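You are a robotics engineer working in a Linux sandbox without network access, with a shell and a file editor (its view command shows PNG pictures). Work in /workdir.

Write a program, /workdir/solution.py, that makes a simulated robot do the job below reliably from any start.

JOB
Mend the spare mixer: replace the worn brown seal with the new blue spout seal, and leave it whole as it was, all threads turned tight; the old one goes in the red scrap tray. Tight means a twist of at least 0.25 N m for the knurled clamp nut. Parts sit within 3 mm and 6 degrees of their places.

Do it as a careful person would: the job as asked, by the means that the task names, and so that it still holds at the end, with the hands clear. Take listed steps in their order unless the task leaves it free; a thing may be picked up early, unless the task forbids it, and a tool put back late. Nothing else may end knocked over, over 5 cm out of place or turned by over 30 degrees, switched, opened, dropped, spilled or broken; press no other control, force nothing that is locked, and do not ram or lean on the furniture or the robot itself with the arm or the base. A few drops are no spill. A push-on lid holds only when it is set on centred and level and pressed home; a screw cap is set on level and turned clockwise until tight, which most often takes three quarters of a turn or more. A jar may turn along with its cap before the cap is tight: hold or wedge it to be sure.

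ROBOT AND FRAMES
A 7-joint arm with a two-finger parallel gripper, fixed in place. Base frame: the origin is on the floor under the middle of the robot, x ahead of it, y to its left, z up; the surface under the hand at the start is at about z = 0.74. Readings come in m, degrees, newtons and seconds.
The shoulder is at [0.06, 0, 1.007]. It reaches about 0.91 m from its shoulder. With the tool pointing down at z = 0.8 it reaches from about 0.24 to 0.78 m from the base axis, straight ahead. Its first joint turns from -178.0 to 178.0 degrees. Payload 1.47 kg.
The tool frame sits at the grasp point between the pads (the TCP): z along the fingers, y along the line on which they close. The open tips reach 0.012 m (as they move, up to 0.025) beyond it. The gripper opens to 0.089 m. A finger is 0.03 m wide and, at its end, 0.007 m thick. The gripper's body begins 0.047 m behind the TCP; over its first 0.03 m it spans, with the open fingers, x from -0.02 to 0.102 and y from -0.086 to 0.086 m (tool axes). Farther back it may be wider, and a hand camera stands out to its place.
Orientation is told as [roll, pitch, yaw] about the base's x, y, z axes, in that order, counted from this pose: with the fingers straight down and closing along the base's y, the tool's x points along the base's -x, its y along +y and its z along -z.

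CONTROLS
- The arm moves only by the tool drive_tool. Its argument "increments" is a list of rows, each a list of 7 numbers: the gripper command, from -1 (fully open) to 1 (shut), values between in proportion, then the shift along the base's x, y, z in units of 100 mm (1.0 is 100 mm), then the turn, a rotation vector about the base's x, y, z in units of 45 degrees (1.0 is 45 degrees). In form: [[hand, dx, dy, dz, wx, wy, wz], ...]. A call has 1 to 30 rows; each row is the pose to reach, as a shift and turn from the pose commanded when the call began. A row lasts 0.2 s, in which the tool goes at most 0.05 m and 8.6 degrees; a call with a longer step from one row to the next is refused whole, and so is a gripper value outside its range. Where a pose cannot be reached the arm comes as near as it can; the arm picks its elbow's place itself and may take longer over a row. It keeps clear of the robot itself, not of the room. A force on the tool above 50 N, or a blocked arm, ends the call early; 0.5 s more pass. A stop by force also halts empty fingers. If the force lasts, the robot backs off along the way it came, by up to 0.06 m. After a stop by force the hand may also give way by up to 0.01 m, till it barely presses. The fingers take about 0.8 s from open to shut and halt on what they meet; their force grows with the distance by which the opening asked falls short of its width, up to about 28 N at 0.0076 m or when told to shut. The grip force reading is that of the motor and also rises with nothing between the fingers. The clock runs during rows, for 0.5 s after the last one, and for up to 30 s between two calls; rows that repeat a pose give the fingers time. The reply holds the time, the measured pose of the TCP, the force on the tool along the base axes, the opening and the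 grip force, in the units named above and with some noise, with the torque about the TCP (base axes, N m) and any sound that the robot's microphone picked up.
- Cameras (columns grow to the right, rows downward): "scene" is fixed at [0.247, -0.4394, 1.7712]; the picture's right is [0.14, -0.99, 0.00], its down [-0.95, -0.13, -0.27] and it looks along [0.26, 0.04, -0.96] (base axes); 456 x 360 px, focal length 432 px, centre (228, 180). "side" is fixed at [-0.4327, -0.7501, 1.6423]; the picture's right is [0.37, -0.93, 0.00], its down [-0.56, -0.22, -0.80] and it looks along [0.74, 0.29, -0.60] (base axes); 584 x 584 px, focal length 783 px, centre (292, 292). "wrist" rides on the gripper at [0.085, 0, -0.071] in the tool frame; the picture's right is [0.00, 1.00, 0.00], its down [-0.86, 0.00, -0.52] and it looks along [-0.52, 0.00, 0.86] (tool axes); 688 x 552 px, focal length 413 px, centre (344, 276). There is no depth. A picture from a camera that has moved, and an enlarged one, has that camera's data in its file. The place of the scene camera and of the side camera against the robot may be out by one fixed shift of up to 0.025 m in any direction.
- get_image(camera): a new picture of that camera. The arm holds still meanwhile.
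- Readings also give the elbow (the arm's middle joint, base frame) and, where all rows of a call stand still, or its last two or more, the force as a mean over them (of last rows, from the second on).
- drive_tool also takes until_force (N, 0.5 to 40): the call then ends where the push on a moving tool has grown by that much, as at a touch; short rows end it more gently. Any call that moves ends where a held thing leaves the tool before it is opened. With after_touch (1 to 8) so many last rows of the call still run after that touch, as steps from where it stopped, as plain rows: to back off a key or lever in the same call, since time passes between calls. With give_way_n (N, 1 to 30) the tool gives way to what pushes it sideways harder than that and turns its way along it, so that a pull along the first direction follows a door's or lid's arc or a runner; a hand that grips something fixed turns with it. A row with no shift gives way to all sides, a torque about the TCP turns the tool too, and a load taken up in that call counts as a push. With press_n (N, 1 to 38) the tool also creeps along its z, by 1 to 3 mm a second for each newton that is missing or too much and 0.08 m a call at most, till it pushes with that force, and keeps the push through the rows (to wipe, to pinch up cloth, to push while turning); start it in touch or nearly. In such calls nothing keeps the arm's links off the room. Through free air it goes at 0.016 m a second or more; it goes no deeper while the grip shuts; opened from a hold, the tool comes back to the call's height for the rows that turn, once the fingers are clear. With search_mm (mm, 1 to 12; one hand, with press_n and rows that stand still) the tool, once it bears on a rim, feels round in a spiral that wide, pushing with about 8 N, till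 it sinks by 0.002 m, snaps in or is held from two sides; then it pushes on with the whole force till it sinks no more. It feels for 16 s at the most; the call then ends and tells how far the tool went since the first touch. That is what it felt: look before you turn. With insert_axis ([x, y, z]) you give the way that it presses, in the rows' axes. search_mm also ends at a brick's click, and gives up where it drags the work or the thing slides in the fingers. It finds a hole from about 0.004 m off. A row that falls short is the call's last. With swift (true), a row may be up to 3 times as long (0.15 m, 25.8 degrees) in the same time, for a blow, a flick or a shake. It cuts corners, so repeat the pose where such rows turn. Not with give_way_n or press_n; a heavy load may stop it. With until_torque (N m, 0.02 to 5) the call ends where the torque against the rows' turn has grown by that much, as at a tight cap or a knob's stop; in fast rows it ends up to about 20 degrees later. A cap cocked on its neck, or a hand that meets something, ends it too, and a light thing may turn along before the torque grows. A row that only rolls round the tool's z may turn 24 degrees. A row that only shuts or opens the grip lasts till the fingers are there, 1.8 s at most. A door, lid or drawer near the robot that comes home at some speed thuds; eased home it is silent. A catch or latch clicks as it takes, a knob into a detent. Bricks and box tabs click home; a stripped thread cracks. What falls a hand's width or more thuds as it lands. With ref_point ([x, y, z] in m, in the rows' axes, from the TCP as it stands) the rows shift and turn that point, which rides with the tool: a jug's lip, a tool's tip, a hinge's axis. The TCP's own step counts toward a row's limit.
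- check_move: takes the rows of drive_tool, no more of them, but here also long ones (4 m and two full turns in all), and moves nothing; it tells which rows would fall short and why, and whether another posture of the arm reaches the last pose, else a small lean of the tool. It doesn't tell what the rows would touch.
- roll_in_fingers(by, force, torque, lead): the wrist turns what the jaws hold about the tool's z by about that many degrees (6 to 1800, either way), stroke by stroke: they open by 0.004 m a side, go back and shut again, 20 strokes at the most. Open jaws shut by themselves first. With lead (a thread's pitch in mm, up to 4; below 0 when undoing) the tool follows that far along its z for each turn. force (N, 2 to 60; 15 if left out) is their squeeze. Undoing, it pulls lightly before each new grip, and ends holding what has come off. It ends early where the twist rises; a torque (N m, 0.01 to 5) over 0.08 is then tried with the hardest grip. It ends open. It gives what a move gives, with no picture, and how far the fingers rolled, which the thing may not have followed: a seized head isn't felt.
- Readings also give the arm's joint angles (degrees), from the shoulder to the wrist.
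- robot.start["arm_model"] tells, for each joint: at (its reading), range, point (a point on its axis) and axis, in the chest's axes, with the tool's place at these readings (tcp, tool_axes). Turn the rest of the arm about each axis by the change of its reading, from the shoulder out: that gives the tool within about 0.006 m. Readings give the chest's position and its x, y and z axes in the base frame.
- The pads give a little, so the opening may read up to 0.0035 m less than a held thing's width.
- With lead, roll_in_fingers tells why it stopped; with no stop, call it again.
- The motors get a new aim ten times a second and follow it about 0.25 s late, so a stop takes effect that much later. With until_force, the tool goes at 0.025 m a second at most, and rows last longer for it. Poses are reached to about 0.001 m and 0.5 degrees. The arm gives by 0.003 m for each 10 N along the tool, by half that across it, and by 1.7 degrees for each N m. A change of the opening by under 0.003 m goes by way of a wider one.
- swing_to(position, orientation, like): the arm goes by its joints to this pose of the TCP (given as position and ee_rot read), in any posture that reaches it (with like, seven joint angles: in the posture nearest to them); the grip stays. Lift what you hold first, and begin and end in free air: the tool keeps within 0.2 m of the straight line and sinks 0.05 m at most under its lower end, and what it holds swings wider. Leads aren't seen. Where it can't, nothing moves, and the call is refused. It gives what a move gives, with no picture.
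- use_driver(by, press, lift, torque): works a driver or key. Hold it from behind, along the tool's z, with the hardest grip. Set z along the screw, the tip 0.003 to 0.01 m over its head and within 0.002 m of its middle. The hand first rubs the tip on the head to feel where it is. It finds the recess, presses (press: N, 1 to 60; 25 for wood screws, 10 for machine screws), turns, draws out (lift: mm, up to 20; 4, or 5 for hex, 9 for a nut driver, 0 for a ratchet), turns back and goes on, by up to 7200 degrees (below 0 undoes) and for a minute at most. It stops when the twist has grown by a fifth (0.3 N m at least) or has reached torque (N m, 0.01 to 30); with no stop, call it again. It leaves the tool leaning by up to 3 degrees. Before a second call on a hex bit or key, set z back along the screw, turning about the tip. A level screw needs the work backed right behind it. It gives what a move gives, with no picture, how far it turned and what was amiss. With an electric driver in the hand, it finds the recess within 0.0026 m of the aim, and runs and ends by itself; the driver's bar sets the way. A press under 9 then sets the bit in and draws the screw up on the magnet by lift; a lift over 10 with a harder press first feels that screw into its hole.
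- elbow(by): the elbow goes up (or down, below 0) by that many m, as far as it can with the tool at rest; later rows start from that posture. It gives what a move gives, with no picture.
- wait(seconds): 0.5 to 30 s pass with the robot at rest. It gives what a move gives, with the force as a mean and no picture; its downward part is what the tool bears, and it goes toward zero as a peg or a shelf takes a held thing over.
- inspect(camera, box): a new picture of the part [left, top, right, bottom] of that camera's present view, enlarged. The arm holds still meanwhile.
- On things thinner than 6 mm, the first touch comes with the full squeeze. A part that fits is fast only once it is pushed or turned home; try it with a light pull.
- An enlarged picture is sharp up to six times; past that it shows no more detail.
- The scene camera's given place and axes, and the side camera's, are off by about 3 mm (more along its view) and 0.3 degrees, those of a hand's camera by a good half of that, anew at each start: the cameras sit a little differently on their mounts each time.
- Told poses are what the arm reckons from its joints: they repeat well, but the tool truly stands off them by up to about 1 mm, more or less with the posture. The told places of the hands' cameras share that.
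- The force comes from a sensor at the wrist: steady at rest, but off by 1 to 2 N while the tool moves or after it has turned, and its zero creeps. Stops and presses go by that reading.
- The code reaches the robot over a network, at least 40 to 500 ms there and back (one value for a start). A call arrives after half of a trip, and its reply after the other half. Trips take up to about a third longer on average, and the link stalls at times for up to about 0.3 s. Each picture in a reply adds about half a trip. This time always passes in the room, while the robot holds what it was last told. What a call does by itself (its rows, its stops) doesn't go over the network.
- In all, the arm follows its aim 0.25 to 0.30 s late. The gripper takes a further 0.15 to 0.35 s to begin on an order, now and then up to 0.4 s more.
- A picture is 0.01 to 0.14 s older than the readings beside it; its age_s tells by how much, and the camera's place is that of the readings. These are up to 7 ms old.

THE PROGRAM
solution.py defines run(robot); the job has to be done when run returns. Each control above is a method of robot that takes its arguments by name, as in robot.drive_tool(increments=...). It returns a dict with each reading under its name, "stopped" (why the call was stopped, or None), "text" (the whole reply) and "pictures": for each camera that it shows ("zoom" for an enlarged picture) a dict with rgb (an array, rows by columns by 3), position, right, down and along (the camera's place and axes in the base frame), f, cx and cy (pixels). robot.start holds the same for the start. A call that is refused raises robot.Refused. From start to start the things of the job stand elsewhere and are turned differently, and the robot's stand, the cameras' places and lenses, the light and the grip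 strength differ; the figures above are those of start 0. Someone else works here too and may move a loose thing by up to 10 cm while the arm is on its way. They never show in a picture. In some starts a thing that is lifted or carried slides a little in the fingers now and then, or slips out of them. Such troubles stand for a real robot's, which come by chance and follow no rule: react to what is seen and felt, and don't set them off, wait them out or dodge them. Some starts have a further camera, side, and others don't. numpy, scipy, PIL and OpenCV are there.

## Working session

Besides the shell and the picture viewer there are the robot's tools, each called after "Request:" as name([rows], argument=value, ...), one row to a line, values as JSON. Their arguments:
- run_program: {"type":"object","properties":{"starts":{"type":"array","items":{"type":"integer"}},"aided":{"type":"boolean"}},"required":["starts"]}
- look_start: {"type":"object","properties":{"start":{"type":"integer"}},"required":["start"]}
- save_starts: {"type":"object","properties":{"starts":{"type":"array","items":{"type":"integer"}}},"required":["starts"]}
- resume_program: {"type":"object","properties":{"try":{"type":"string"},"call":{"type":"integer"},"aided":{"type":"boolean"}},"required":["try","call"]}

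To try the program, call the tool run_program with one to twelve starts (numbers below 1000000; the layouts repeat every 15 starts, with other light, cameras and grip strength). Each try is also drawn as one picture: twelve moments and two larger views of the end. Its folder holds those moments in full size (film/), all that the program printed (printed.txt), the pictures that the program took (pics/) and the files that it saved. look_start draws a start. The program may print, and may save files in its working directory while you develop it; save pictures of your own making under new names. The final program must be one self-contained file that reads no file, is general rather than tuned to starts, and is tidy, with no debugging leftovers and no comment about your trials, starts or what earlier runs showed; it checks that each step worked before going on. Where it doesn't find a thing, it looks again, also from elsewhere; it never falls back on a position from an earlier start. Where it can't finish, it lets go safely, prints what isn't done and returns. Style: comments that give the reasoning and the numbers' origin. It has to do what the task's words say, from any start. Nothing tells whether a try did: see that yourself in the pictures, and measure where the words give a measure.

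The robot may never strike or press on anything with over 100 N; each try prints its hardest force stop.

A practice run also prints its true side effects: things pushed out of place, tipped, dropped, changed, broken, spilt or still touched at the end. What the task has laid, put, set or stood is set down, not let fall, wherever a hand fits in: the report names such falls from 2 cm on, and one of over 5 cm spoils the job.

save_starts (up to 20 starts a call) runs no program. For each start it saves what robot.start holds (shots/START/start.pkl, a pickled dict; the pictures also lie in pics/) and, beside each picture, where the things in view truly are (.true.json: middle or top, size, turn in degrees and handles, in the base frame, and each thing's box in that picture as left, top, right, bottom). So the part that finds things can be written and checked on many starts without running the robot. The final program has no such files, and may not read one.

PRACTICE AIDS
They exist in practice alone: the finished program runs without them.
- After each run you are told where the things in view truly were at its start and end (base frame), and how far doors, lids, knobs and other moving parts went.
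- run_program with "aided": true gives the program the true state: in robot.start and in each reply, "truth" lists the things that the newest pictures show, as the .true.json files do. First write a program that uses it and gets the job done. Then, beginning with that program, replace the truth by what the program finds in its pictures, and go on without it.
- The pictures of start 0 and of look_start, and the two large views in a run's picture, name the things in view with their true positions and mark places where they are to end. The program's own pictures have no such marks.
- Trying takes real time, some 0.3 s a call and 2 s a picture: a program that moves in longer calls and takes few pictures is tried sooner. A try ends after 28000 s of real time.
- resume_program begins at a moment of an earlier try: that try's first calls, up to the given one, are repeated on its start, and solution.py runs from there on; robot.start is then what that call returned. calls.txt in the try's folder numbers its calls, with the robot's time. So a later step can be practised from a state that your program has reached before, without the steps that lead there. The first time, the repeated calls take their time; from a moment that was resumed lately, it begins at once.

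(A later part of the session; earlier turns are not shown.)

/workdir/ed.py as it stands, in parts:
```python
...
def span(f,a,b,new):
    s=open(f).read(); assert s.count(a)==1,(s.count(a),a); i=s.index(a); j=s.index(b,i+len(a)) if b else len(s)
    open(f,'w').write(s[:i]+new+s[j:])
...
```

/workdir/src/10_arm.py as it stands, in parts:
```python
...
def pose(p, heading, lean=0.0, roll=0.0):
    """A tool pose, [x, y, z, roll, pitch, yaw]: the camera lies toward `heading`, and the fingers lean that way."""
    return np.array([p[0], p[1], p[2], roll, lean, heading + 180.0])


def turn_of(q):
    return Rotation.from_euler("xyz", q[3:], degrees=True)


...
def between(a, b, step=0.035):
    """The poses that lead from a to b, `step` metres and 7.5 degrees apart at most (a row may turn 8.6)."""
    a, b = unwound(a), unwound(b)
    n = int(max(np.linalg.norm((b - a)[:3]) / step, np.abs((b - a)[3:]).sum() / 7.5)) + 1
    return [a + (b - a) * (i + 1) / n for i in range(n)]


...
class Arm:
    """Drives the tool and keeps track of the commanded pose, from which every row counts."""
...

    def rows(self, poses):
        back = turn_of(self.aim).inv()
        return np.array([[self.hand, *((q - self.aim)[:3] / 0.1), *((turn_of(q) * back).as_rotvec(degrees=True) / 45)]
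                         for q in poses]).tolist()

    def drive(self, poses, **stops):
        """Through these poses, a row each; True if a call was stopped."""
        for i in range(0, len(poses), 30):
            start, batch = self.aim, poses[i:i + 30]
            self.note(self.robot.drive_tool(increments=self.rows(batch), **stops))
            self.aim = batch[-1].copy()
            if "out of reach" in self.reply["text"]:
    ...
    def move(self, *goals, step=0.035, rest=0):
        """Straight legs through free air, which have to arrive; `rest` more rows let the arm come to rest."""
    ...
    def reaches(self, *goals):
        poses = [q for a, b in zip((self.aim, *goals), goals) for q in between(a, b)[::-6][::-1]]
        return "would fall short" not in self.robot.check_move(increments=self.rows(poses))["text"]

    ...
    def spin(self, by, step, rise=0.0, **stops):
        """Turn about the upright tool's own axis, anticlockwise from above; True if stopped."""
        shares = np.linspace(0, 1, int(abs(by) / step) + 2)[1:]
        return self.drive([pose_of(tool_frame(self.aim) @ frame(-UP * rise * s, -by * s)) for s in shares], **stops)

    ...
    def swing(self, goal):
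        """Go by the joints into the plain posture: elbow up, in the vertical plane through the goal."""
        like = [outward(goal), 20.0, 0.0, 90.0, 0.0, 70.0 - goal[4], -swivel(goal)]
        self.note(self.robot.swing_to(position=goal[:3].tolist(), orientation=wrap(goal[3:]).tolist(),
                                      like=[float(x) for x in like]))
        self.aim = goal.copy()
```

```bash
cd /workdir && cat src/50_hands.py
```

```text
# ---------------------------------------------------------------- picking up and setting down

class Handling(Lookout):
    """Picks parts up however they lie, and lays them on the bare bench."""

    def __init__(self, robot):
        super().__init__(robot)
        self.plain = False                         # the part is held as it has to be for the mixer
        self.blocked = []                          # grips on whose way the fingers met something
        self.spots = self.bare = None              # a grid on the bench, and how far each spot is from any edge
        self.berths = {}                           # the placement that is kept free for each part

    def survey_bench(self):
        """Map the bare bench between the robot and the mixer. What comes off last gets the nearest berth, so that
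        no part is carried over another."""
        view = self.look_down(self.on_bench(0.06, 0.22), 0.45)
        self.overviews.insert(0, view)
        self.spots = self.on_bench(*np.mgrid[-0.25:0.38:0.004, 0.0:0.33:0.004])
        bare = view.shows(self.spots) & ~view.busy(self.spots)
        room = 0.004 * ndimage.distance_transform_edt(np.pad(bare, 1))[1:-1, 1:-1]
        patches, _ = ndimage.label(room > 0.02)
        self.bare = room * (patches == 1 + np.argmax(np.bincount(patches.ravel(), minlength=2)[1:]))
        for part in self.parts[4::-1]:
            self.berths[part] = self.berth(part, frame(yaw=self.heading + 180) @ part.rests[0])

    def berth(self, part, lying):
        """The best place for a part that lies like that: with room for the fingers, for the hand's body beside what
        is tall, and then near the mixer and far from the bench's edge."""
        taken = np.vstack([self.around(part)] + [p.points(at) for p, at in self.berths.items() if p is not part])[::7]
        room = self.bare
        for points, keep in ((taken, 0.015), (taken[taken[:, 2] > TABLE + 0.06], 0.06)):
            room = np.minimum(room, cKDTree(points[:, :2]).query(self.spots[..., :2])[0] - keep)
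        cell = np.array([self.spots[1, 0], self.spots[0, 1]]) - self.spots[0, 0]
        spine = carried(lying, np.outer(np.arange(0, part.hull[:, 0].max() - 0.018, 0.012), [1, 0, 0]))
        room = np.min([ndimage.shift(room, -cell @ p / 0.004 ** 2, order=0) for p in spine], 0)
        u, v, _ = np.moveaxis(local(self.mixer.place, self.spots + spine.mean(0)), -1, 0)
        merit = np.minimum(room, 0.055) - 0.02 * np.abs(u) - 0.08 * np.abs(v)
        merit[(stretch(self.spots) < 0.33) | (stretch(self.spots) > 0.64) | (room < 0.035)] = -1
        if merit.max() == -1:
            raise Trouble(f"there is no room on the bench for the {part.name}")
        return frame(self.spots.reshape(-1, 3)[np.argmax(merit)]) @ lying

    def gripping(self, part):
        return abs(self.arm.gap - part.width) < 0.004          # the pads give by up to 3.5 mm

    def check_grip(self, part):
        if not self.gripping(part):
            raise Trouble("it is not in the fingers")

    def usual_heading(self, part, place):
        return outward(place[:3, 3]) if part.lean else self.heading

    def facing(self, part, place, hold):
        """The tool's pose for that hold on a part at `place`; a round part is turned to suit the arm."""
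        q = pose_of(place @ hold)
        turn = self.usual_heading(part, place) + 180.0 - q[5]
        return pose_of(place @ frame(yaw=turn * part.round) @ hold)

    def carrying(self, place):
        """The tool's pose that brings the held part to a place."""
        return self.facing(self.held, place, np.linalg.inv(self.in_hand))

    def choose_hold(self, part, view):
        """The hold with room for the fingers, by what is known to lie round the part and what the view shows.
        Failing a plain one, that from which the part can be set down most nearly the right way up."""
        gap, floor = part.width + PLAY, part.floor(part.place)
        others = self.around(part)
        others = others[(apart(others, part.middle()) < 0.09 + 2 * (others[:, 2] - TABLE)) & (others[:, 2] > floor)]
        points = np.vstack([others, part.points()])
        x, y = np.mgrid[-0.016:0.017:0.002, gap / 2:gap / 2 + 0.011:0.002]
        soles = np.dstack([np.tile(x, 2), np.hstack([y, -y]), np.tile(0 * x + tip(gap), 2)])

        def cost(hold, plain):
            tool = part.place @ hold
            lows = carried(tool, hand_corners(part.width))[..., 2].min(1)
            if tilt(tool) < 128 or lows[0] < floor - (0.004 if plain else 0.001) or lows[1:].min() < TABLE + 0.008:
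                return np.inf
            q, feet = pose_of(tool), carried(tool, soles)
            room = min(hand_room(frame(way_out(q) * z) @ tool, gap, points) for z in (0, 0.03, 0.07))
            room = min(room, 2 * hand_room(tool, part.width, others) - 0.002)  # nothing else may get pinched
            crowded = 3 * view.busy(feet)[feet[..., 2] < feet[..., 2].min() + 0.008].mean() * (floor < TABLE + 0.03)
            tried = sum(apart(q, b) < 0.015 and angle_between(q, b) < 25 for b in self.blocked)
            if plain:
                detour = abs(wrap(q[5] - 180 - self.usual_heading(part, tool))) / 180 * part.round
            else:
                off_centre = abs(local(hold, part.waist[:3, 3])[0])
                detour = 2.5 + part.landing(np.linalg.inv(hold))[1] / 12 + 30 * off_centre + (180 - tilt(tool)) / 90
            return 1000 * max(0.005 - room, 0) + crowded + 3 * tried + strain(q) + detour

        holds = [(hold, True) for hold in part.holds()] + [(hold, False) for hold in part.odd_holds()]
        costs = np.array([cost(*h) for h in holds])
        for i in np.argsort(costs)[:min(20, np.isfinite(costs).sum())]:
            goal = pose_of(part.place @ holds[i][0])
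            if self.arm.reaches(*self.route(shifted(goal, way_out(goal) * 0.04)), goal):
                return holds[i]
        raise OutOfReach("it lies out of reach")

    def reach_for(self, part, goal, clear, floor):
        """Bring the open fingers round the part from `clear` above it. With `floor`, feel for what it lies on."""
        arm, gap, out = self.arm, part.width + PLAY, way_out(goal)
        lengthen = (tip(part.width) - tip(gap)) * -tool_frame(goal)[2, 2]      # the tips go on down as they close
        arm.set_gap(gap)
        self.go(shifted(goal, out * clear))
        if arm.feel(-out * (clear + (lengthen + 0.002) * floor), 4.0):
            short = arm.at[2] - goal[2]
            if short > 0.004:
                self.blocked.append(goal)
                raise Trouble("the fingers met something on the way down")
            goal = shifted(goal, out * max(short + lengthen - 0.0005, 0))
        arm.move(goal, rest=1)

    def close_on(self, part, hold):
        self.arm.grip(part.width - SQUEEZE)
        self.check_grip(part)
        self.held, self.in_hand = part, np.linalg.inv(hold)
        part.mounted, part.lost_at = False, None

    def lift(self, *goals):
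        """Slowly, and with no more pull than a snap fit needs."""
        arm = self.arm
        if arm.drive([q for a, b in zip((arm.aim, *goals), goals) for q in between(a, b, 0.005)], until_force=25):
            raise Trouble("it is caught on something")
        self.check_grip(self.held)

    def let_go(self, rise):
        part, self.held = self.held, None
        part.place = tool_frame(self.arm.at) @ self.in_hand
        self.arm.grip(part.width + PLAY - 0.004)
        self.arm.move(shifted(self.arm.aim, way_out(self.arm.aim) * rise), step=0.015)

    def plan_landing(self, where):
        """The tool's pose in which the held part touches down, and how far it is from upright then. `where` gives
        its place for the way it lies. Where a leaning hand has no room, a steeper one is tried."""
        part = self.held
        spot = where(frame(yaw=self.heading + 180) @ part.rests[0])[:3, 3]

        def cost(turn):
            q = pose_of(frame(spot, turn) @ tool)
            amiss = q[5] - self.usual_heading(part, frame(spot)) if part.round else turn - self.heading
            return strain(q) + abs(wrap(amiss - 180)) / 360

        for most in (55, 30, 15):
            tool, miss = part.landing(self.in_hand, most)
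            for turn in sorted(self.heading + np.arange(0, 360, 10), key=cost)[:12]:
                with contextlib.suppress(Trouble):
                    goal = pose_of(where(frame(yaw=turn) @ tool @ self.in_hand) @ np.linalg.inv(self.in_hand))
                    if (hand_room(tool_frame(goal), part.width + PLAY, self.around(part, self.tray)) > 0.005
                            and self.arm.reaches(*self.route(goal))):
                        return goal, miss
        raise OutOfReach("there is no way to set it down")

    def set_down(self, where):
        arm, part = self.arm, self.held
        self.go(shifted(self.plan_landing(where)[0], UP * 0.075))
        self.check_grip(part)
        seen = self.look_in_hand()
        goal, miss = self.plan_landing(where)      # anew, since it may have slid on the way
        self.go(shifted(goal, UP * 0.072))
        arm.feel(-UP * 0.088, 3.0)
        self.check_grip(part)
        if seen and arm.at[2] > goal[2] + 0.012:
            self.bare[apart(self.spots, part.middle(tool_frame(goal) @ self.in_hand)) < 0.04] = 0
            raise Trouble("something was in the way under it")
        self.let_go(0.04)
        if miss > 15 or not seen:                  # let go askew, it topples to one side or the other
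            part.lost_at, part.place = part.middle(), None

    def park(self, part):
        self.set_down(lambda lying: self.berth(part, lying))
```

```bash
cd /workdir && cat src/60_job.py
```

```text
# ---------------------------------------------------------------- the repair

class Repair(Handling):
    """Takes the mixer apart from the top down, changes the seal and builds it up again."""

    def __init__(self, robot):
        super().__init__(robot)
        self.troubles = (Trouble, robot.Refused)
        self.stem = None                           # the cartridge's placement once the nut is tight

    # ------------------------------------------------------------ taking parts

    def pick(self, part, view):
        arm, hold, self.plain = self.arm, part.hold, True
        height = part.place[2, 3] - TABLE
        threaded = height > 0.06 and apart(part.place[:3, 3], self.mixer.place[:3, 3]) < 0.025
        guided = threaded and height < part.entry - 0.003 and tilt(part.place) < 12
        if guided:                                 # the mixer holds it level and on its axis
            height = part.seat if height < part.seat + 0.006 else height
            part.place = frame(self.on_axis(height)[:3, 3], bearing(part.place[:, 0]))
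            goal = self.facing(part, part.place, hold)
        else:
            hold, self.plain = self.choose_hold(part, view)
            goal = pose_of(part.place @ hold)
        tall = np.ptp(carried(part.place, part.hull[part.hull[:, 0] < 0.1])[:, 2])
        self.reach_for(part, goal, max(tall, (STEM_TOP - height) * threaded) + 0.008, floor=not threaded)
        if part is self.nut and guided:
            self.unscrew()
        self.close_on(part, hold)
        if not threaded:
            self.lift(shifted(arm.aim, UP * 0.02))
        elif tilt(part.place) < 3:
            self.lift(shifted(arm.aim, UP * (STEM_TOP + 0.012 - height)))
        else:                                      # askew, it could hook the loose cartridge: level it first
            level = righting(part.place[:3, 2]) @ part.place
            level[:3, 3] = self.on_axis(height + 0.0005 * tilt(part.place))[:3, 3]
            self.lift(pose_of(level @ hold), shifted(pose_of(level @ hold), UP * (STEM_TOP + 0.012 - height)))

    # ------------------------------------------------------------ the nut

    def stroke(self, by, **stops):
        """Take a new grip on the nut and turn it, following the thread; True if stopped. A stroke of up to
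        270 degrees, half to either side of the last joint's middle, keeps off that joint's stops."""
        arm = self.arm
        arm.grip(self.nut.width + 0.010)
        arm.spin(-by / 2 - swivel(arm.aim), 23)
        arm.grip(self.nut.width - SQUEEZE)
        self.check_grip(self.nut)
        arm.ease()
        stopped = arm.spin(by, 15, PITCH * by / 360, **stops)
        arm.ease()
        return stopped

    def unscrew(self):
        """Half a turn more than the thread has, then a light pull to see that the nut is free."""
        for strokes in range(1, 13):
            self.stroke(270)
            if 0.75 * strokes >= THREAD_TURNS + 0.5 and not self.arm.feel(UP * 0.006, 8.0):
                return
        raise Trouble("it does not come off its thread")

    def tighten(self):
        """Turn the nut in short strokes till the wrist feels the twist; a weak grip settles for less."""
        arm = self.arm
        tight = any("torque asked" in arm.roll(by=400, torque=twist, lead=1000 * PITCH)
                    for twist in (TWIST, TWIST, TWIST, 0.33, 0.33))
        arm.move(shifted(arm.aim, UP * 0.05))
        if not tight:
            raise Trouble("the clamp nut did not get tight")

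    def screw_home(self):
        """Long strokes till just short of the seat; the last part with the twist watched."""
        nut, self.held = self.nut, None
        nut.place = self.on_axis(nut.seat + PITCH * THREAD_TURNS)
        self.arm.grip(nut.width + 0.010)
        self.arm.move(self.facing(nut, nut.place, nut.hold))
        any(self.stroke(-270, until_torque=0.2) for _ in range(5))
        self.tighten()

    # ------------------------------------------------------------ putting parts on

    def post_in(self, view):
        """The mixer's placement by the top of its post."""
        post, score = fit(view, POST, self.mixer.place, freedom([1.5, 1.5, 1], [0, 0, 0]),
                          cover=placed(CARTRIDGE, self.mixer.place))
        return frame(at_height(post[:3, 3], TABLE), self.heading + 180) if score > SEEN else self.mixer.place

    def sight_post(self):
        """With the post bare, fix its axis from the posture in which the parts go back on."""
        self.over_mixer(0.195)
        self.set_mixer(self.post_in(self.look(self.on_axis(POST_TOP)[:3, 3], 0.035)))

    def sight_stem(self):
        """The cartridge has play in the post and turns a little with the nut: see where its square stem ended."""
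        self.over_mixer(0.195)
        view = self.look(self.on_axis(STEM_TOP - 0.008)[:3, 3], 0.025)
        stem, score = fit(view, CARTRIDGE[1:], self.mixer.place, freedom([0.7, 0.7, 0], [0, 0, 3]))
        self.stem = stem if score > SEEN else self.mixer.place

    def lower(self, part, goal, depth):
        """Feel the held part down to `goal`; over the last `depth` it has about half a millimetre of play.
        Where it bears on the rim, the torque tells on which side, and it has to go that way. True if it got there."""
        arm, hanging = self.arm, self.arm.load()
        push = 12.0 if part in (self.dome, self.handle) else 6.0               # these two snap on at about 5 N
        stages = [(depth + 0.003, 3.0, 0.003), (depth - 0.004, 2.5, 0.0007), (-0.001 * push, push, 0.002)]
        for _ in range(4):
            for height, force, step in stages:
                way = goal[2] + height - arm.aim[2]
                if way < 0 and arm.feel(UP * way, force, step):
                    break
            left = arm.at[2] - goal[2]
            if left < min(0.005 if part.lean else 0.003, depth - 0.003):       # a seal is held 3 mm up the pads
                return True
            arm.drive([shifted(arm.aim, -UP * 0.001)])
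            force, torque = arm.load() - hanging
            torque -= np.cross(tool_frame(arm.at)[:3, :3] @ self.in_hand[:3, 3], force)
            side = toward(bearing(torque) + 90) * (left > depth - 0.003)
            back = shifted(arm.aim, UP * 0.004)
            arm.move(back, shifted(back, 0.0007 * side + 0.00015 * at_height(force, 0)), rest=1)
        return False

    def put_on(self, part):
        """Lower the held part over the stem and the post, upright and on the axis, till it is at its seat."""
        arm = self.arm
        height = part.seat + PITCH * THREAD_TURNS * (part is self.nut)
        above = STEM_TOP + 0.012 - height
        seat = self.stem @ frame(UP * height) if part is self.handle else self.on_axis(height)
        self.go(shifted(self.carrying(seat), UP * (above + 0.012)))
        for _ in range(3):
            self.check_grip(part)
            view = self.look_in_hand()
            if not view or angle_between(self.carrying(seat), self.facing(part, seat, part.hold)) > 12:
                raise Trouble("it sits askew in the fingers")
            if part.lean:                          # the arm's error changes with its posture: see the post anew
                seat = self.post_in(view) @ frame(UP * height)
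            goal = self.carrying(seat)
            arm.move(shifted(goal, UP * above), rest=1)
            if self.lower(part, goal, part.entry - height):
                break
            self.lift(raised_to(arm.aim, goal[2] + above + 0.005))
        else:
            raise Trouble("it does not go down to its seat")
        self.check_grip(part)
        part.lost_at = seat[:3, 3]                 # until it has been seen on its seat
        if part is self.nut:
            self.screw_home()
        else:
            self.let_go(above)
        self.check_seat(part)
        part.mounted, part.place, part.lost_at = True, self.on_axis(part.seat), None

    def seen_on_seat(self, part):
        """How the part sits, counted from its seat. The camera rides over the lever or the tube's end."""
        self.over_mixer(0.22, 180 * (not part.round), 0.075 * (part is self.spout))
        seat = self.on_axis(part.seat)
        free = freedom([1, 1, 3], [2, 2, 3 * (not part.round)])
        place, score = fit(self.look(), part.shape, seat, free, cover=self.built(part))
        if score < SEEN:
            raise Trouble(f"the {part.name} is not to be seen on its seat")
        return np.linalg.inv(seat) @ place

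    def check_seat(self, part):
        """Within the 3 mm and 6 degrees that the job allows."""
        off = self.seen_on_seat(part)
        if np.linalg.norm(off[:3, 3]) > 0.003 or tilt(off) > 6 or abs(bearing(off[:, 0])) > 6:
            raise Trouble(f"the {part.name} does not sit right")

    def straighten_spout(self):
        """The nut drags the spout round a little. Closing the fingers on its tube swivels it back; since that could
        ease the nut, its twist is tried again."""
        if abs(bearing(self.seen_on_seat(self.spout)[:, 0])) > 1.2:       # 1.5 mm at the spout's middle
            self.reach_for(self.spout, pose(carried(self.spout.place, [0.11, 0, 0.057]), self.heading), 0.04, False)
            self.arm.grip(self.spout.width - SQUEEZE)
            self.arm.grip(self.spout.width + PLAY)
            self.reach_for(self.nut, self.facing(self.nut, self.nut.place, self.nut.hold), 0.055, False)
            self.tighten()

    # ------------------------------------------------------------ the old seal

    def scrap(self, part):
        self.find(self.tray)
        self.set_down(lambda lying: frame(at_height(self.tray.place[:3, 3], TABLE + 0.004)) @ lying)
        part.lost_at = self.tray.middle()          # until it has been seen in the tray
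        if not self.in_tray(part):
            raise Trouble("it is not in the tray")

    def in_tray(self, part):
        """Does it lie on the tray's floor, flat or leaning on a wall, rather than on the rim or outside?"""
        place, _ = best_of(self.search(self.find(self.tray), part, self.tray.middle(), 0.04))
        if (place is None or part.floor(place) > TABLE + 0.015
                or np.abs(local(self.tray.place, part.middle(place))).max() > 0.04):
            return False
        part.place, part.lost_at = place, None
        return True

    # ------------------------------------------------------------ the whole

    def recover(self, part, trouble):
        """Get the hand free after a failed step. A part that it still holds will be laid down and gripped anew."""
        arm, self.plain = self.arm, False
        with contextlib.suppress(Trouble):         # a slip may be told only now
            arm.drive([arm.aim] * 3)
        if self.held and self.gripping(part):
            foot = (tool_frame(arm.aim) @ self.in_hand)[:3, 3]
            threaded = apart(foot, self.mixer.place[:3, 3]) < 0.025
            with contextlib.suppress(Trouble):
                self.lift(shifted(arm.aim, UP * max(0.01, (TABLE + STEM_TOP + 0.015 - foot[2]) * threaded)))
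                return
        if self.held or part.mounted and not isinstance(trouble, OutOfReach):
            self.held, part.mounted, part.lost_at = None, False, part.middle() if part.mounted else arm.at[:3]
        if part.lost_at is not None:
            part.place = None
        arm.grip(max(part.width + PLAY, arm.gap))
        arm.move(shifted(arm.aim, way_out(arm.aim) * 0.03), step=0.01)
        arm.move(raised_to(arm.aim, max(arm.aim[2], TABLE + 0.24)))

    def transfer(self, part, put):
        """Pick the part up and put it somewhere. After a slip it is found again; from an odd hold it is first laid
        down, each time nearer the right way up."""
        for _ in range(14):
            try:
                if part is self.old and part.lost_at is not None and self.in_tray(part):
                    return
                if not self.held:
                    self.pick(part, None if part.mounted else self.find(part))
                if self.plain:
                    return put(part)
                self.park(part)
            except self.troubles as trouble:
                print(f"{part.name}: {trouble}")
                with contextlib.suppress(*self.troubles):
                    self.recover(part, trouble)
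                if isinstance(trouble, OutOfReach):
                    with contextlib.suppress(*self.troubles):
                        self.untangle()
        raise Trouble("it failed time after time")

    def prepare(self):
        """Nothing is taken apart unless the new seal, the tray and room for the parts are there."""
        self.find_mixer()
        for thing in (self.new, self.tray):
            if thing.place is None:
                self.find(thing)
        self.survey_bench()

    def withdraw(self):
        """End with the hand empty and well above everything."""
        arm = self.arm
        with contextlib.suppress(*self.troubles):
            if self.held:
                self.park(self.held)
        with contextlib.suppress(*self.troubles):
            if self.held:                          # no berth to be had: set it down on whatever is below
                arm.feel(UP * (TABLE - arm.aim[2]), 3.0)
                self.let_go(0.04)
            arm.move(raised_to(arm.aim, max(arm.aim[2], TABLE + 0.30)))

    def run(self):
        def moving(part, verb, put):
            return f"{verb} the {part.name}", lambda: self.transfer(part, put)

        scrap, straighten = moving(self.old, "scrap", self.scrap), ("straighten the spout", self.straighten_spout)
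        steps = [("find the mixer, the blue seal and the tray", self.prepare),
                 *[moving(part, "take off", self.park) for part in self.parts[:5]],
                 ("measure the post", self.sight_post), scrap,
                 *[moving(part, "fit", self.put_on) for part in (self.new, self.spout, self.ring, self.nut)],
                 straighten, ("measure the stem", self.sight_stem),
                 *[moving(part, "fit", self.put_on) for part in (self.dome, self.handle)]]
        undone = []
        while steps:
            name, step = steps.pop(0)
            try:
                step()
            except self.troubles as trouble:
                print(f"Could not {name}: {trouble}.")
                undone.append((name, step))
                if undone[-1] not in (scrap, straighten):      # without these two the mixer can still be made whole
                    break
                self.withdraw()
        self.withdraw()
        if undone:
            print(f"Not done: {', '.join(name for name, _ in undone + steps)}.")
        else:
            print("The mixer is whole again with the blue seal; the brown one is in the tray.")


def run(robot):
    Repair(robot).run()
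```

```bash
cd /workdir && cat mk.sh lg.sh ctx.sh ed.py src/dev.py src/devrun.py src/drops.py src/t1.py; ls runs | tail -30; df -h /workdir | tail -1
```

```text
cat src/[0-9]*.py src/dev.py src/devrun.py "$@" > solution.py && python3 -c "
import solution; solution.mixer_parts()" && python3 -m pyflakes solution.py 2>/dev/null | head
# usage: lg.sh run pattern
for d in runs/$1; do echo "## $d"; grep -E "$2" $d/log.txt | sed -E 's/^    //; s/ at \[[^]]*\]//; s/truetilt/tt/; s/LOOK_IN_HAND/LIH/; s/SEEN_ON_SEAT/SEAT/; s/ t[0-9.]+ \[/ [/; s/stopped in row//' | cut -c1-${3:-150}; done
# usage: ctx.sh run pattern before after [width]: the log round the first match
grep -v 'load<' runs/$1/log.txt | grep -m1 -B$3 -A$4 -E "$2" | sed -E 's/^    //; s/ M\[[^]]*\]//; s/ t[0-9.]+ \[/ [/; s/stopped in row//; s/truetilt/tt/' | awk '{k=$2} k=="check_move"&&p==k{n++;if(n>1)next} k!=p{n=0} {p=k;print}' | cut -c1-${5:-200}
def sub(f,*pairs):
    s=open(f).read()
    for a,b in zip(pairs[::2],pairs[1::2]):
        assert s.count(a)==1,(s.count(a),a)
        s=s.replace(a,b)
    open(f,'w').write(s)
def span(f,a,b,new):
    s=open(f).read(); assert s.count(a)==1,(s.count(a),a); i=s.index(a); j=s.index(b,i+len(a)) if b else len(s)
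    open(f,'w').write(s[:i]+new+s[j:])
A,S,V,T,L,H,J=['src/'+x+'.py' for x in '10_arm 20_shapes 30_vision 35_things 40_look 50_hands 60_job'.split()]
import pickle, time as _time, os
class Spy:
    """dev only: logs calls, saves pictures with truth"""
    def __init__(s,robot):
        s._r=robot; s.start=robot.start; s.Refused=robot.Refused; s.n=0; s.tag=''; s.last=robot.start; s.log=open('log.txt','w'); s.T={}; s.extra=dict
        s.upd(robot.start)
    def upd(s,r):
        for t in r.get('truth',[]) or []: s.T[t['name']]=t
    def say(s,*a):
        s.log.write('    '+' '.join(str(x) for x in a)+'\n'); s.log.flush()
    def __getattr__(s,name):
        f=getattr(s._r,name)
        def call(**kw):
            import sys
            fr=sys._getframe(1); st=[]
            while fr and len(st)<7: st.append(fr.f_code.co_name); fr=fr.f_back
            st=[x for x in st if x not in('drive','follow','<genexpr>','run','<module>','_run_code','_run_module_as_main','<lambda>','w','move','transfer')][:3]
            try: r=f(**kw)
            except s.Refused as e:
                s.say('REFUSED',name,e); raise
            s.n+=1; s.upd(r)
            if 'position' in r: s.last=r
            if name in('get_image','inspect'):
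                for k,p in r['pictures'].items():
                    p=dict(p); p['rgb']=cv2.imencode('.png',p['rgb'])[1]
                    pickle.dump(dict(tag=s.tag,cam=kw['camera'],pic=p,at=[*s.last['position'],*s.last['ee_rot']],gap=s.last['finger_gap'],truth=r.get('truth'),T=dict(s.T),**s.extra()),open(f'p{s.n:03d}_{s.tag}.pkl','wb'))
                s.log.write(f'{s.n} {name} {s.tag}\n')
            elif 'position' in r:
                known=('time','position','ee_rot','force','moment','finger_gap','finger_force','joint angles','elbow','joints allow','chest','mean force','stops so far')
                extra=[l.replace("the force on the tool changed by as much as was asked; the commanded pose now lies on the row's line, as far along as the tool got",'touch') for l in r['text'].split('\n') if not l.startswith(known)]
                s.log.write(f"{s.n} {'<'.join(st)} t{r['time']} {r['position']} {r['ee_rot']} F{r.get('mean force',r['force'])} M{r['moment']} g{r['finger_gap']}/{r['finger_force']} J{[round(x) for x in r['joint angles'][1:]]} {extra or ''}\n".replace(', ',','))
            else: s.log.write(f"{s.n} {name} {r['text']!r}\n")
            s.log.flush()
            return r
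        return call
_run=run
def run(robot):
    import functools, traceback, builtins
    robot=Spy(robot); G=globals(); J=[]
    NM={'handle':('mixer handle',[0.033,0,0.017]),'dome cover':('dome cover',[0,0,0.012]),'clamp nut':('knurled clamp nut',[0,0,0.0117]),'slide ring':('slide ring',[0,0,0.0025]),'spout':('swivel spout',[0.070,0,0.0315]),'brown seal':('worn brown seal',[0,0,0.003]),'blue seal':('blue spout seal',[0,0,0.003]),'scrap tray':('red scrap tray',[0,0,0.011])}
    r1=lambda x:'['+' '.join('%.1f'%v for v in x)+']'
    def err(th,place):
        n,c=NM[th.name]; t=robot.T.get(n)
        if place is None: return 'None true %s'%(t and (t['centre'],t['tilt']),)
        s='at %s tilt %.1f yaw %.1f'%(np.round(place[:3,3],4).tolist(),tilt(place),bearing(place[:,0])+90)
        if t: s+=' ERR %s truetilt %s yaw %s'%(r1((carried(place,c)-t['centre'])*1000),t['tilt'],t['yaw'])
        return s
    said=set()
    G['print']=lambda *a:(robot.say('PRINT',*a),a in said or 'on purpose' in a[0] or a[0].startswith('Not done') or builtins.print(*a),said.add(a))
    f0=G['fit']; sc=[0]
    def f(*a,**k):
        r=f0(*a,**k); sc.append(r[1]); return r
    G['fit']=f
    def hook(name,after=None):
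        if not hasattr(Repair,name): return
        m=getattr(Repair,name)
        def w(s,*a,**k):
            old=robot.tag; th=next((x for x in a if isinstance(x,Thing)),s.held)
            if name not in('search',): robot.tag=name.replace('_','')+('-'+th.name.split()[0] if th else '')
            if name=='transfer': robot.say('=====',th.name,a[1].__name__); robot.job=s; robot.phase=a[1].__name__
            n=len(sc); robot.extra=lambda:dict(mount=s.mount,white=s.white,mixer=s.mixer.place,in_hand=s.in_hand,held=s.held and s.held.name,places={p.name:(p.place,p.mounted,p.lost_at) for p in s.parts+[s.tray]})
            try: r=m(s,*a,**k)
            except Trouble: robot.say('  !',name,'scores',np.round(sorted(sc[n:])[::-1][:3],2)); raise
            finally: robot.tag=old
            if after: robot.say(name.upper(),th.name if th else '',after(s,th,r),'sc %.2f'%max(sc[n:]+[0]))
            return r
        setattr(Repair,name,w)
    def inh(s,th,r):
        D=th.hold@s.in_hand; d=s.in_hand[:3,3]-np.linalg.inv(th.hold)[:3,3]
        return 'd %s tip %s '%(r1(d*1000),r1(np.degrees(D[:2,2])))+err(th,tool_frame(s.arm.at)@s.in_hand).split('] ',1)[1]
    mix=lambda s,th,r:'%s %s H %.1f mount %s'%(r,np.round(s.mixer.place[:2,3],4),s.heading,r1(s.mount*1000))
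    hook('find_mixer');hook('survey_mixer',mix);hook('sight_post',mix);hook('sight_stem',lambda s,th,r:'%s yaw %.1f true %s'%(r1(local(s.mixer.place,s.stem[:3,3])*1000),bearing(s.stem[:,0])+90,robot.T.get('mixer cartridge',{}).get('yaw')));hook('survey_bench');hook('find');hook('transfer')
    hook('search',lambda s,th,r:err(th,best_of(r)[0])+' all '+' '.join('%.0f:%.2f'%(tilt(p),c) for p,c in r[:5]));hook('look_in_hand',inh);hook('seen_on_seat',lambda s,th,r:r1(r[:3,3]*1000)+' '+err(th,s.on_axis(th.seat)@r))
    hook('look_aslant',lambda s,th,r:err(th,r[0])+' best %.2f'%r[1]);hook('seek_on_mixer');hook('lower',lambda s,th,r:r)
    hook('choose_hold',lambda s,th,r:'plain %s tool %s miss %.0f'%(r[1],r1(pose_of(th.place@r[0])[3:]),th.landing(np.linalg.inv(r[0]))[1]))
    hook('set_down',lambda s,th,r:'tool %s uv %s miss %.0f'%(r1(s.arm.at[3:]),r1(local(s.mixer.place,s.arm.at[:3])[:2]*100),th.landing(s.in_hand)[1]))
    if 'devsetup' in G: G['devsetup'](robot)
    t=_time.process_time()
    try: _run(robot)
    except Exception: robot.say('CRASH',traceback.format_exc()); raise
    robot.say('END cpu',round(_time.process_time()-t))
def devsetup(robot,P=0.55,WILD=0.5):
    """dev only: lets parts fall at random moments"""
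    rng=np.random.default_rng(int(abs(robot.start['joint angles'][0])*10+robot.start['pictures']['wrist']['rgb'].sum()))
    d0=Arm.drive; st=dict(key=None,left=None)
    def drive(a,poses,**k):
        j=robot.__dict__.get('job')
        if j and j.held:
            key=(j.held.name,robot.phase)
            if key!=st['key']: st.update(key=key,left=rng.uniform(0.02,0.38) if rng.random()<P else None)
            if st['left'] is not None:
                L=np.cumsum([np.linalg.norm((p-q)[:3]) for p,q in zip([a.aim]+poses,poses)])
                if L[-1]>st['left']:
                    i=int(np.searchsorted(L,st['left'])); st['left']=None
                    if d0(a,poses[:i+1],**k): return True
                    foot=(tool_frame(a.aim)@j.in_hand)[:3,3]; r=apart(foot,j.mixer.place[:3,3]); q=a.aim.copy(); wild=[0,0]
                    if (r>0.09 and foot[2]>0.83 or foot[2]>0.925) and rng.random()<WILD:
                        m=35 if r>0.09 else 12; wild=rng.uniform(-m,m,2); 
                        if j.held is j.spout or j.held.lean: wild[1]*=0.3
                        w=q.copy(); w[3:5]+=wild; d0(a,between(a.aim,w))
                    robot.say('DROP',j.held.name,np.round(local(j.mixer.place,foot),3),np.round(wild))
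                    h=a.hand; a.set_gap(j.held.width+0.02)
                    for hh in (a.hand,h):
                        a.hand=hh
                        try: d0(a,[a.aim]*4)
                        except Trouble: pass
                    if np.any(wild): d0(a,between(a.aim,q))
                    raise Trouble('dropped on purpose')
                st['left']-=L[-1]
        return d0(a,poses,**k)
    Arm.drive=drive
def run(robot):
    a=Arm(robot); a.set_gap(a.gap-0.009); top=a.aim.copy(); dome=a.gap>0.05
    z0,z1=(0.912,0.893) if dome else (0.938,0.921)
    for off in [(1.5,0),(0,1.5),(-2,0),(0,-2.5),(2,2)]:
        q=shifted(top,np.array([*off,0])/1000); a.move(q,rest=1); a.feel(UP*(z0-q[2]),3.0)
        t=a.feel(UP*-0.008,2.5,0.0007); s='%s touch %s z %.4f'%(off,t,a.at[2])
        if t:
            a.note(robot.drive_tool(increments=a.rows([a.aim]*3),press_n=8,search_mm=4)); a.aim=a.at.copy()
            known=('time','position','ee_rot','force','moment','finger_gap','finger_force','joint angles','elbow','joints allow','chest','mean force','stops so far')
            s+=' -> %s %s F%s %s'%(np.round((a.at-top)[:2]*1000,1),np.round(a.at[2:],4),a.force,[l for l in a.reply['text'].split('\n') if not l.startswith(known)])
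        print(s)
        a.drive(between(a.aim,raised_to(a.aim,top[2]),0.005),until_force=25)
022_start5
022_start8
022_start9
023_start1
023_start11
023_start12
023_start14
023_start5
023_start9
024_start0
024_start10
024_start2
024_start3
024_start4
024_start6
024_start7
024_start8
025_start2
026_start0
026_start10
026_start13
026_start2
026_start3
026_start4
026_start6
026_start7
026_start8
026_start9
027_start5
028_start5
/dev/vda        252G  4.4G   77G   6% /
```

```bash
cd /workdir && grep -h check_move runs/026_start0/log.txt | cut -d' ' -f3- | sed -E 's/[0-9.]+/N/g' | sort | uniq -c | sort -rn | head -8 | cut -c1-700; grep -h check_move runs/026_start0/log.txt | grep "fall short" | head -3 | cut -c1-900; cat runs/027_start5/printed.txt runs/028_start5/printed.txt | cut -c1-420
```

```text
     72 'every row is in reach'
     14 'would fall short: row N, N, N, N (row N: joint N at its end (N is at the shoulder); short by N m and N degrees; another posture of the arm reaches the last pose)'
      2 'would fall short: row N, N, N, N, N (row N: joint N at its end (N is at the shoulder); short by N m and N degrees; another posture of the arm reaches the last pose)'
      1 'would fall short: row N, N (row N: joint N at its end (N is at the shoulder); short by N m and N degrees; another posture of the arm reaches the last pose)'
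149 check_move 'would fall short: row 7, 8, 9, 10 (row 7: joint 7 at its end (1 is at the shoulder); short by 0.0 m and 42.0 degrees; another posture of the arm reaches the last pose)'
150 check_move 'would fall short: row 7, 8, 9, 10, 11 (row 7: joint 7 at its end (1 is at the shoulder); short by 0.0 m and 72.0 degrees; another posture of the arm reaches the last pose)'
151 check_move 'would fall short: row 7, 8, 9, 10, 11 (row 7: joint 7 at its end (1 is at the shoulder); short by 0.0 m and 57.0 degrees; another posture of the arm reaches the last pose)'
(1.5, 0) touch True z 0.9086 -> [-1.  -0.6] [   0.8917    0.        1.4    -135.    ] F[-1.96  1.26  5.57] ['the tool went since the first touch: [-0.0017, -0.0004, -0.0161]', 'heard: snap', 'stopped in row 3: it sank and bears again, or is held from two sides; the commanded pose is now the measured one']
(0, 1.5) touch True z 0.9078 -> [-0.2  0.2] [   0.9009    0.3       0.7    -135.1   ] F[-1.48 -0.24  4.46] ['the tool went since the first touch: [-0.0005, -0.0004, -0.0052]', 'stopped in row 3: it sank and bears again, or is held from two sides; the commanded pose is now the measured one']
(-2, 0) touch True z 0.9089 -> [-0.9  0.2] [   0.8987    1.4       1.2    -135.    ] F[0.78 0.65 6.25] ['the tool went since the first touch: [-0.0006, 0.0001, -0.0017]', 'stopped in row 3: it sank and bears again, or is held from two sides; the commanded pose is now the measured one']
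(0, -2.5) touch True z 0.9129 -> [-0.6 -0.8] [   0.8931   -1.        0.3    -135.7   ] F[-0.78  1.19  4.76] ['the tool went since the first touch: [-0.0006, 0.0015, -0.0181]', 'stopped in row 3: it sank and bears again, or is held from two sides; the commanded pose is now the measured one']
(2, 2) touch True z 0.9074 -> [-0.5  1.7] [   0.9059    1.6       0.8    -135.2   ] F[-1.3  -1.91  7.09] ['the tool went since the first touch: [-0.0024, -0.0008, -0.0013]', 'stopped in row 3: it sank and bears again, or is held from two sides; the commanded pose is now the measured one']
(1.5, 0) touch True z 0.9322 -> [1.  0.6] [ 9.197e-01 -1.000e-01 -1.000e-01 -1.349e+02] F[-1.31  1.16  3.11] ['the tool went since the first touch: [-0.0007, 0.0004, -0.0123]', 'heard: snap', 'stopped in row 3: it sank and bears again, or is held from two sides; the commanded pose is now the measured one']
(0, 1.5) touch True z 0.9321 -> [1.1 0.8] [   0.9198    0.        0.     -134.9   ] F[ 1.84 -1.64  2.17] ['the tool went since the first touch: [0.0001, -0.0005, -0.0008]', 'heard: snap', 'stopped in row 3: it sank and bears again, or is held from two sides; the commanded pose is now the measured one']
(-2, 0) touch True z 0.9328 -> [1.1 0.7] [ 9.197e-01 -1.000e-01  3.000e-01 -1.348e+02] F[1.63 1.64 3.2 ] ['the tool went since the first touch: [0.001, -0.0001, -0.0122]', 'heard: snap', 'stopped in row 3: it sank and bears again, or is held from two sides; the commanded pose is now the measured one']
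(0, -2.5) touch True z 0.9340 -> [1.1 0.9] [   0.9198    0.        0.2    -134.9   ] F[-0.77  0.55  4.73] ['the tool went since the first touch: [0.0006, 0.0033, -0.0141]', 'heard: snap', 'stopped in row 3: it sank and bears again, or is held from two sides; the commanded pose is now the measured one']
(2, 2) touch True z 0.9313 -> [1.  0.7] [   0.9196    0.        0.     -135.    ] F[-2.98 -1.19  2.12] ['the tool went since the first touch: [-0.0004, 0.0, -0.001]', 'heard: snap', 'stopped in row 3: it sank and bears again, or is held from two sides; the commanded pose is now the measured one']
```

```bash
cd /workdir && python3 - <<'E'
from ed import *
span(A,"    def rows(self, poses):","    def drive(",'''    def rows(self, poses):
        """A rotation vector flips at half a turn; it is lengthened there instead, to go on the same way round."""
        back, turn, rows = turn_of(self.aim).inv(), np.zeros(3), []
        for q in poses:
            short = (turn_of(q) * back).as_rotvec(degrees=True)
            long = short * (1 - 360 / max(np.linalg.norm(short), 1e-9))
            turn = short if np.linalg.norm(short - turn) <= np.linalg.norm(long - turn) else long
            rows.append([self.hand, *((q - self.aim)[:3] / 0.1), *(turn / 45)])
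        return np.array(rows).tolist()

''')
E
cat > src/t1.py <<'E'
def run(robot):
    a=Arm(robot)
    a.swing(pose([0.5,0,1.05],0))
    a.move(pose([0.5,0,1.05],130))
    g=pose([0.5,0.05,1.0],-130,10,10)
    print(a.reaches(g), a.rows(between(a.aim,g)[::-6][::-1]))
    a.move(g); print(a.at,a.reply['joint angles'],a.reply['time'])
    a.move(pose([0.5,0,1.05],-130))
    a.spin(270,15); print(a.at,a.reply['joint angles'],a.reply['time'])
    a.spin(-270,23); print(a.at,a.reply['joint angles'],a.reply['time'])
    a.spin(270,15,until_torque=0.2); print(a.at,a.reply['joint angles'],a.reply['time'])
E
cat src/10_arm.py src/t1.py > solution.py
```

```text
(no output)
```

Request:
run_program(starts=[5], aided=true)

```text
start 5: the program ran to its end; ended at 32 s after 9 calls; force stops 0; side effects: none; picture: runs/029_start5/film.png
truly, at the start (base frame, m): blue spout seal middle [0.641, -0.25, 0.759], turned -163.0 degrees; swivel spout middle [0.509, -0.509, 0.847], turned -45.0 degrees; slide ring middle [0.558, -0.46, 0.86], turned -45.0 degrees; knurled clamp nut middle [0.559, -0.46, 0.874], turned -45.0 degrees; dome cover middle [0.559, -0.46, 0.88], turned -45.0 degrees; mixer handle middle [0.535, -0.483, 0.911], turned -45.0 degrees; worn brown seal middle [0.558, -0.46, 0.813], turned -45.0 degrees; mixer scrap top [0.455, -0.605, 0.744], turned 169.0 degrees
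truly, at the end (base frame, m): blue spout seal middle [0.641, -0.25, 0.759], turned -163.0 degrees; swivel spout middle [0.509, -0.509, 0.847], turned -45.0 degrees; slide ring middle [0.558, -0.46, 0.86], turned -45.0 degrees; knurled clamp nut middle [0.559, -0.46, 0.874], turned -45.0 degrees; dome cover middle [0.559, -0.46, 0.88], turned -45.0 degrees; mixer handle middle [0.535, -0.483, 0.911], turned -45.0 degrees; worn brown seal middle [0.558, -0.46, 0.813], turned -45.0 degrees; mixer scrap top [0.455, -0.605, 0.744], turned 169.0 degrees
True [[-1.0, 0.0, 0.02631578947368421, -0.026315789473683182, 0.016226914400692218, -0.0034024261536067845, -0.30414300146656315], [-1.0, 0.0, 0.10526315789473684, -0.10526315789473717, 0.058061251841576886, -0.03680191763450796, -1.2169514940518962], [-1.0, 0.0, 0.1842105263157895, -0.18421052631578894, 0.07869169692685764, -0.10402921045181132, -2.1296689870566907], [-1.0, 0.0, 0.2631578947368421, -0.2631578947368429, 0.06060177697371773, -0.2035577806157183, -3.0410149211704693], [-1.0, 0.0, 0.34210526315789475, -0.3421052631578947, -0.0229811572939882, -0.3330419819535321, -3.948362727232375], [-1.0, 0.0, 0.42105263157894735, -0.4210526315789487, -0.2220717588992764, -0.48788570643753626, -4.8448108223824695], [-1.0, 0.0, 0.5, -0.5000000000000004, -0.6558843713994679, -0.6558843713994678, -5.705991639810534]]
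[5.0010e-01 4.9800e-02 1.0005e+00 1.0000e+01 1.0200e+01 5.0000e+01] [-6.1, 5.7, 13.1, 102.9, -0.8, 85.8, 138.1] 17.8
[ 4.9970e-01  3.0000e-04  1.0497e+00  1.0000e-01  1.0000e-01 -3.9700e+01] [6.1, -7.7, -5.7, 111.7, -0.7, 76.0, -139.6] 23.9
[ 5.0010e-01 -4.0000e-04  1.0502e+00  0.0000e+00 -2.0000e-01  4.9700e+01] [-9.0, -7.9, 8.3, 111.8, 1.3, 75.9, 129.2] 27.1
[  0.5001  -0.       1.0502   0.3      0.     -39.6   ] [6.9, -7.9, -6.5, 111.8, -0.7, 75.9, -139.7] 31.8
```

View /workdir/start0/pics/000_side.png

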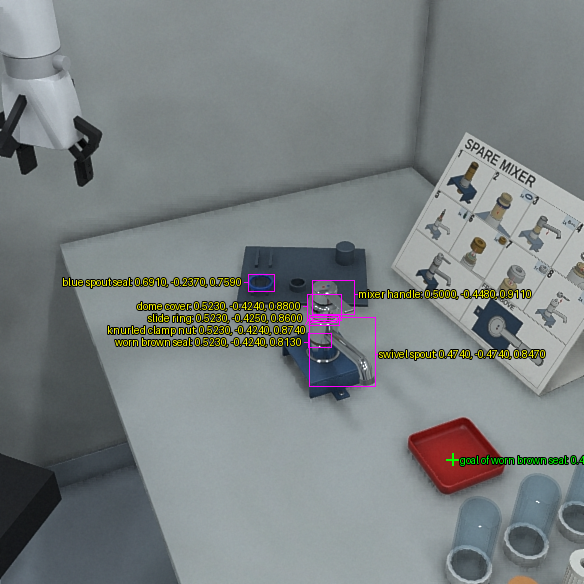

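```bash
cd /workdir && cat t_plan.py fake.py u.py v.py; ls runs/026_start13 | head -80 | tr '\n' ' '
```

```text
from fake import *
j=job()
class NV:
    def busy(s,p): return np.zeros(p.shape[:-1],bool)
for p in j.parts[:5]+j.parts[6:]:
    for f in p.falls:
        o=[]
        for yaw in (0,70,180):
            p.place=frame([0.5,0.0,0.74],yaw)@f; t=time.time()
            try:
                h,pl=j.choose_hold(p,NV()); T,m=p.landing(np.linalg.inv(h))
                o.append('%s %s>%s miss %.0f tilt %.0f'%('P' if pl else 'o',np.round(pose_of(p.place@h)[3:]).astype(int),np.round(pose_of(T)[3:5]).astype(int),m,tilt(T@np.linalg.inv(h))))
            except Trouble as e: o.append(str(e))
        print(p.name[:6],round(tilt(f)),' | '.join(o),'%.1fs'%(time.time()-t))
    p.place=None
from v import *
class FR:
    Refused=KeyError
    start=pickle.load(open('shots/2/start.pkl','rb'))
def job(d=None):
    j=Repair(FR()); j.arm.reaches=lambda *a:True
    if d is None: j.set_mixer(frame([0.67,0.12,0.74],-90)); return j
    j.set_mixer(d['mixer']); j.white=d['white']; j.mount=d['mount']
    for p in j.parts+[j.tray]:
        x=d['places'].get(p.name,(None,False)); p.place,p.mounted=x[:2]; p.lost_at=x[2] if len(x)>2 else None
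    return j
import json,numpy as np,cv2
from PIL import Image
def load(p):
    c=json.load(open(p.replace('.png','.json'))); c={k:(np.array(v,float) if isinstance(v,list) else v) for k,v in c.items()}
    c['rgb']=np.array(Image.open(p).convert('RGB')); return c
def proj(c,P):
    v=np.asarray(P)-c['position']; z=v@c['along']
    return np.stack([c['cx']+c['f']*(v@c['right'])/z,c['cy']+c['f']*(v@c['down'])/z],-1)
def rect(c,o,ex,ey,xr,yr,res,grid=0.01,gain=1.5):
    xs=np.arange(xr[0],xr[1],res); ys=np.arange(yr[1],yr[0],-res)
    X,Y=np.meshgrid(xs,ys); P=np.array(o)+X[...,None]*np.array(ex)+Y[...,None]*np.array(ey)
    uv=(proj(c,P)-0.5).astype(np.float32)
    im=cv2.remap(c['rgb'],uv[...,0],uv[...,1],cv2.INTER_CUBIC)
    im=np.clip(im*gain,0,255).astype(np.uint8)
    if grid:
        ov=im.copy()
        for x in np.arange(np.ceil(xr[0]/grid)*grid,xr[1],grid):
            i=int(round((x-xr[0])/res)); cv2.line(ov,(i,0),(i,len(ys)),(0,255,0),1); cv2.putText(im,'%d'%round(x*1000),(i+1,10),0,0.35,(255,255,0))
        for y in np.arange(np.ceil(yr[0]/grid)*grid,yr[1],grid):
            i=int(round((yr[1]-y)/res)); cv2.line(ov,(0,i),(len(xs),i),(0,255,0),1); cv2.putText(im,'%d'%round(y*1000),(0,i-1),0,0.35,(255,255,0))
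        im=cv2.addWeighted(im,0.8,ov,0.2,0)
    return im
def save(n,im): Image.fromarray(im).save('pics/'+n)
import pickle,glob
def lp(f):
    d=pickle.load(open(f,'rb')); p=d['pic']; p['rgb']=cv2.imdecode(p['rgb'],1)
    for k in('position','right','down','along'): p[k]=np.array(p[k],float)
    d['file']=f; return d
def sheet(n,ims,cols,sc=1.0,labels=None):
    ims=[cv2.resize(m,None,fx=sc,fy=sc,interpolation=cv2.INTER_AREA if sc<1 else cv2.INTER_CUBIC) if sc!=1 else m.copy() for m in ims]
    h=max(m.shape[0] for m in ims); w=max(m.shape[1] for m in ims)
    W=np.zeros((h*((len(ims)+cols-1)//cols),w*cols,3),np.uint8)
    for i,m in enumerate(ims):
        if m.ndim==2: m=np.dstack([m]*3)
        m=np.ascontiguousarray(m)
        if labels: cv2.putText(m,labels[i],(3,12),0,0.4,(255,255,0))
        W[h*(i//cols):h*(i//cols)+m.shape[0],w*(i%cols):w*(i%cols)+m.shape[1]]=m
    save(n,W)
def show(n,files,cols,sc=1.0):
    sheet(n,[lp(f)['pic']['rgb'] for f in files],cols,sc,[f[5:-4] for f in files])
from u import *
import time
for _f in sorted(glob.glob('src/[0-9]*.py')): exec(compile(open(_f).read(),_f,'exec'))
RUNS=sorted(glob.glob('runs/01[345]_start*'),key=lambda s:int(s.split('start')[1]))
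def vw(f,mount=np.zeros(3)):
    d=lp(f); v=View(d['pic'],tool_frame(np.array(d['at'])),d['gap'],d.get('mount',mount) if mount is None or not np.any(mount) else mount); v.d=d; return v
def draw(v,shape,place,half=110,sc=2,more=()):
    p,_=outline(shape,place,v.eye); uv=v.pixels(p[v.shows(p)])
    c=np.rint(v.pixels(carried(place,[0,0,0.01]))).astype(int)
    im=cv2.copyMakeBorder(np.clip(v.rgb*1.25,0,255).astype(np.uint8),900,900,900,900,0)[c[1]+900-half:c[1]+900+half,c[0]+900-half:c[0]+900+half]
    im=cv2.resize(im,None,fx=sc,fy=sc,interpolation=cv2.INTER_CUBIC if sc>1 else cv2.INTER_AREA)
    for s,pl in more: uv=np.vstack([uv,v.pixels(outline(s,pl,v.eye)[0])])
    for q in (uv-c+half+0.5)*sc-0.5: cv2.circle(im,tuple(np.rint(q*16).astype(int).tolist()),12,(255,0,255),-1,cv2.LINE_AA,4)
    return im
def tilt(T): return np.degrees(np.arccos(np.clip(T[2,2],-1,1)))

import copy
def placed(shape,pl):
    out=[copy.copy(s) for s in shape]
    for s in out: s.place=pl@s.place
    return out
def G(D,t,i=0): 
    fs=sorted(glob.glob(f'{D}/p*_{t}.pkl')); return fs[i] if fs else None
def tune(make,p,data,steps,rounds=3):
    """coordinate search of shape parameters; data = [view, pose, free]"""
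    p=np.array(p,float)
    def ev(p,upd=False):
        sh=make(*p); tot=[]
        for d in data:
            v,T,free=d; m,s=snap(v,sh,T,free,np.zeros((1,free.shape[1])),0)
            if upd: d[1]=nudged(T,free@m[0])
            tot.append(s[0])
        return np.mean(tot)
    for d in data: d[1]=fit(d[0],make(*p),d[1],d[2])[0]
    print('start',ev(p,True))
    for r in range(rounds):
        for i,st in enumerate(steps):
            if not st: continue
            c=[p+np.eye(len(p))[i]*st*k*0.6**r for k in(-2,-1,0,1,2)]
            p=c[int(np.argmax([ev(q) for q in c]))]; s=ev(p,True)
        print(np.round(p,2).tolist(),round(s,3))
    return p
calls.txt film film.png log.txt p003_findmixer.pkl p005_surveymixer.pkl p007_surveymixer.pkl p009_surveybench.pkl p017_lookinhand-handle.pkl p038_seekonmixer-dome.pkl p040_find-dome.pkl p042_find-dome.pkl p044_find-dome.pkl p046_find-dome.pkl p048_find-dome.pkl p050_lookaslant-dome.pkl p052_find-dome.pkl p054_find-dome.pkl p056_find-dome.pkl p058_find-dome.pkl p060_lookaslant-dome.pkl p062_find-dome.pkl p065_find-dome.pkl p068_find-dome.pkl p070_find-dome.pkl p072_lookaslant-dome.pkl p074_find-dome.pkl p076_lookaslant-dome.pkl p078_find-dome.pkl p080_find-dome.pkl p082_find-dome.pkl p084_lookaslant-dome.pkl p086_find-dome.pkl p093_seekonmixer-dome.pkl p095_find-dome.pkl p097_find-dome.pkl p099_find-dome.pkl p101_find-dome.pkl p103_find-dome.pkl p105_lookaslant-dome.pkl p107_find-dome.pkl p109_find-dome.pkl p111_find-dome.pkl p113_find-dome.pkl p116_find-dome.pkl p120_find-dome.pkl p122_find-dome.pkl p124_lookaslant-dome.pkl p126_find-dome.pkl p128_find-dome.pkl p130_find-dome.pkl p132_lookaslant-dome.pkl p138_seekonmixer-dome.pkl p140_find-dome.pkl p142_find-dome.pkl p144_find-dome.pkl p146_find-dome.pkl p148_find-dome.pkl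 p150_lookaslant-dome.pkl p152_find-dome.pkl p154_lookaslant-dome.pkl p156_find-dome.pkl p158_find-dome.pkl p160_find-dome.pkl p163_find-dome.pkl p166_find-dome.pkl p168_find-dome.pkl p170_lookaslant-dome.pkl p172_find-dome.pkl p174_lookaslant-dome.pkl p176_find-dome.pkl p178_find-dome.pkl p180_lookaslant-dome.pkl p182_find-dome.pkl p185_find-dome.pkl p187_find-dome.pkl p189_find-dome.pkl p192_find-dome.pkl p195_find-dome.pkl p197_lookaslant-dome.pkl 
```

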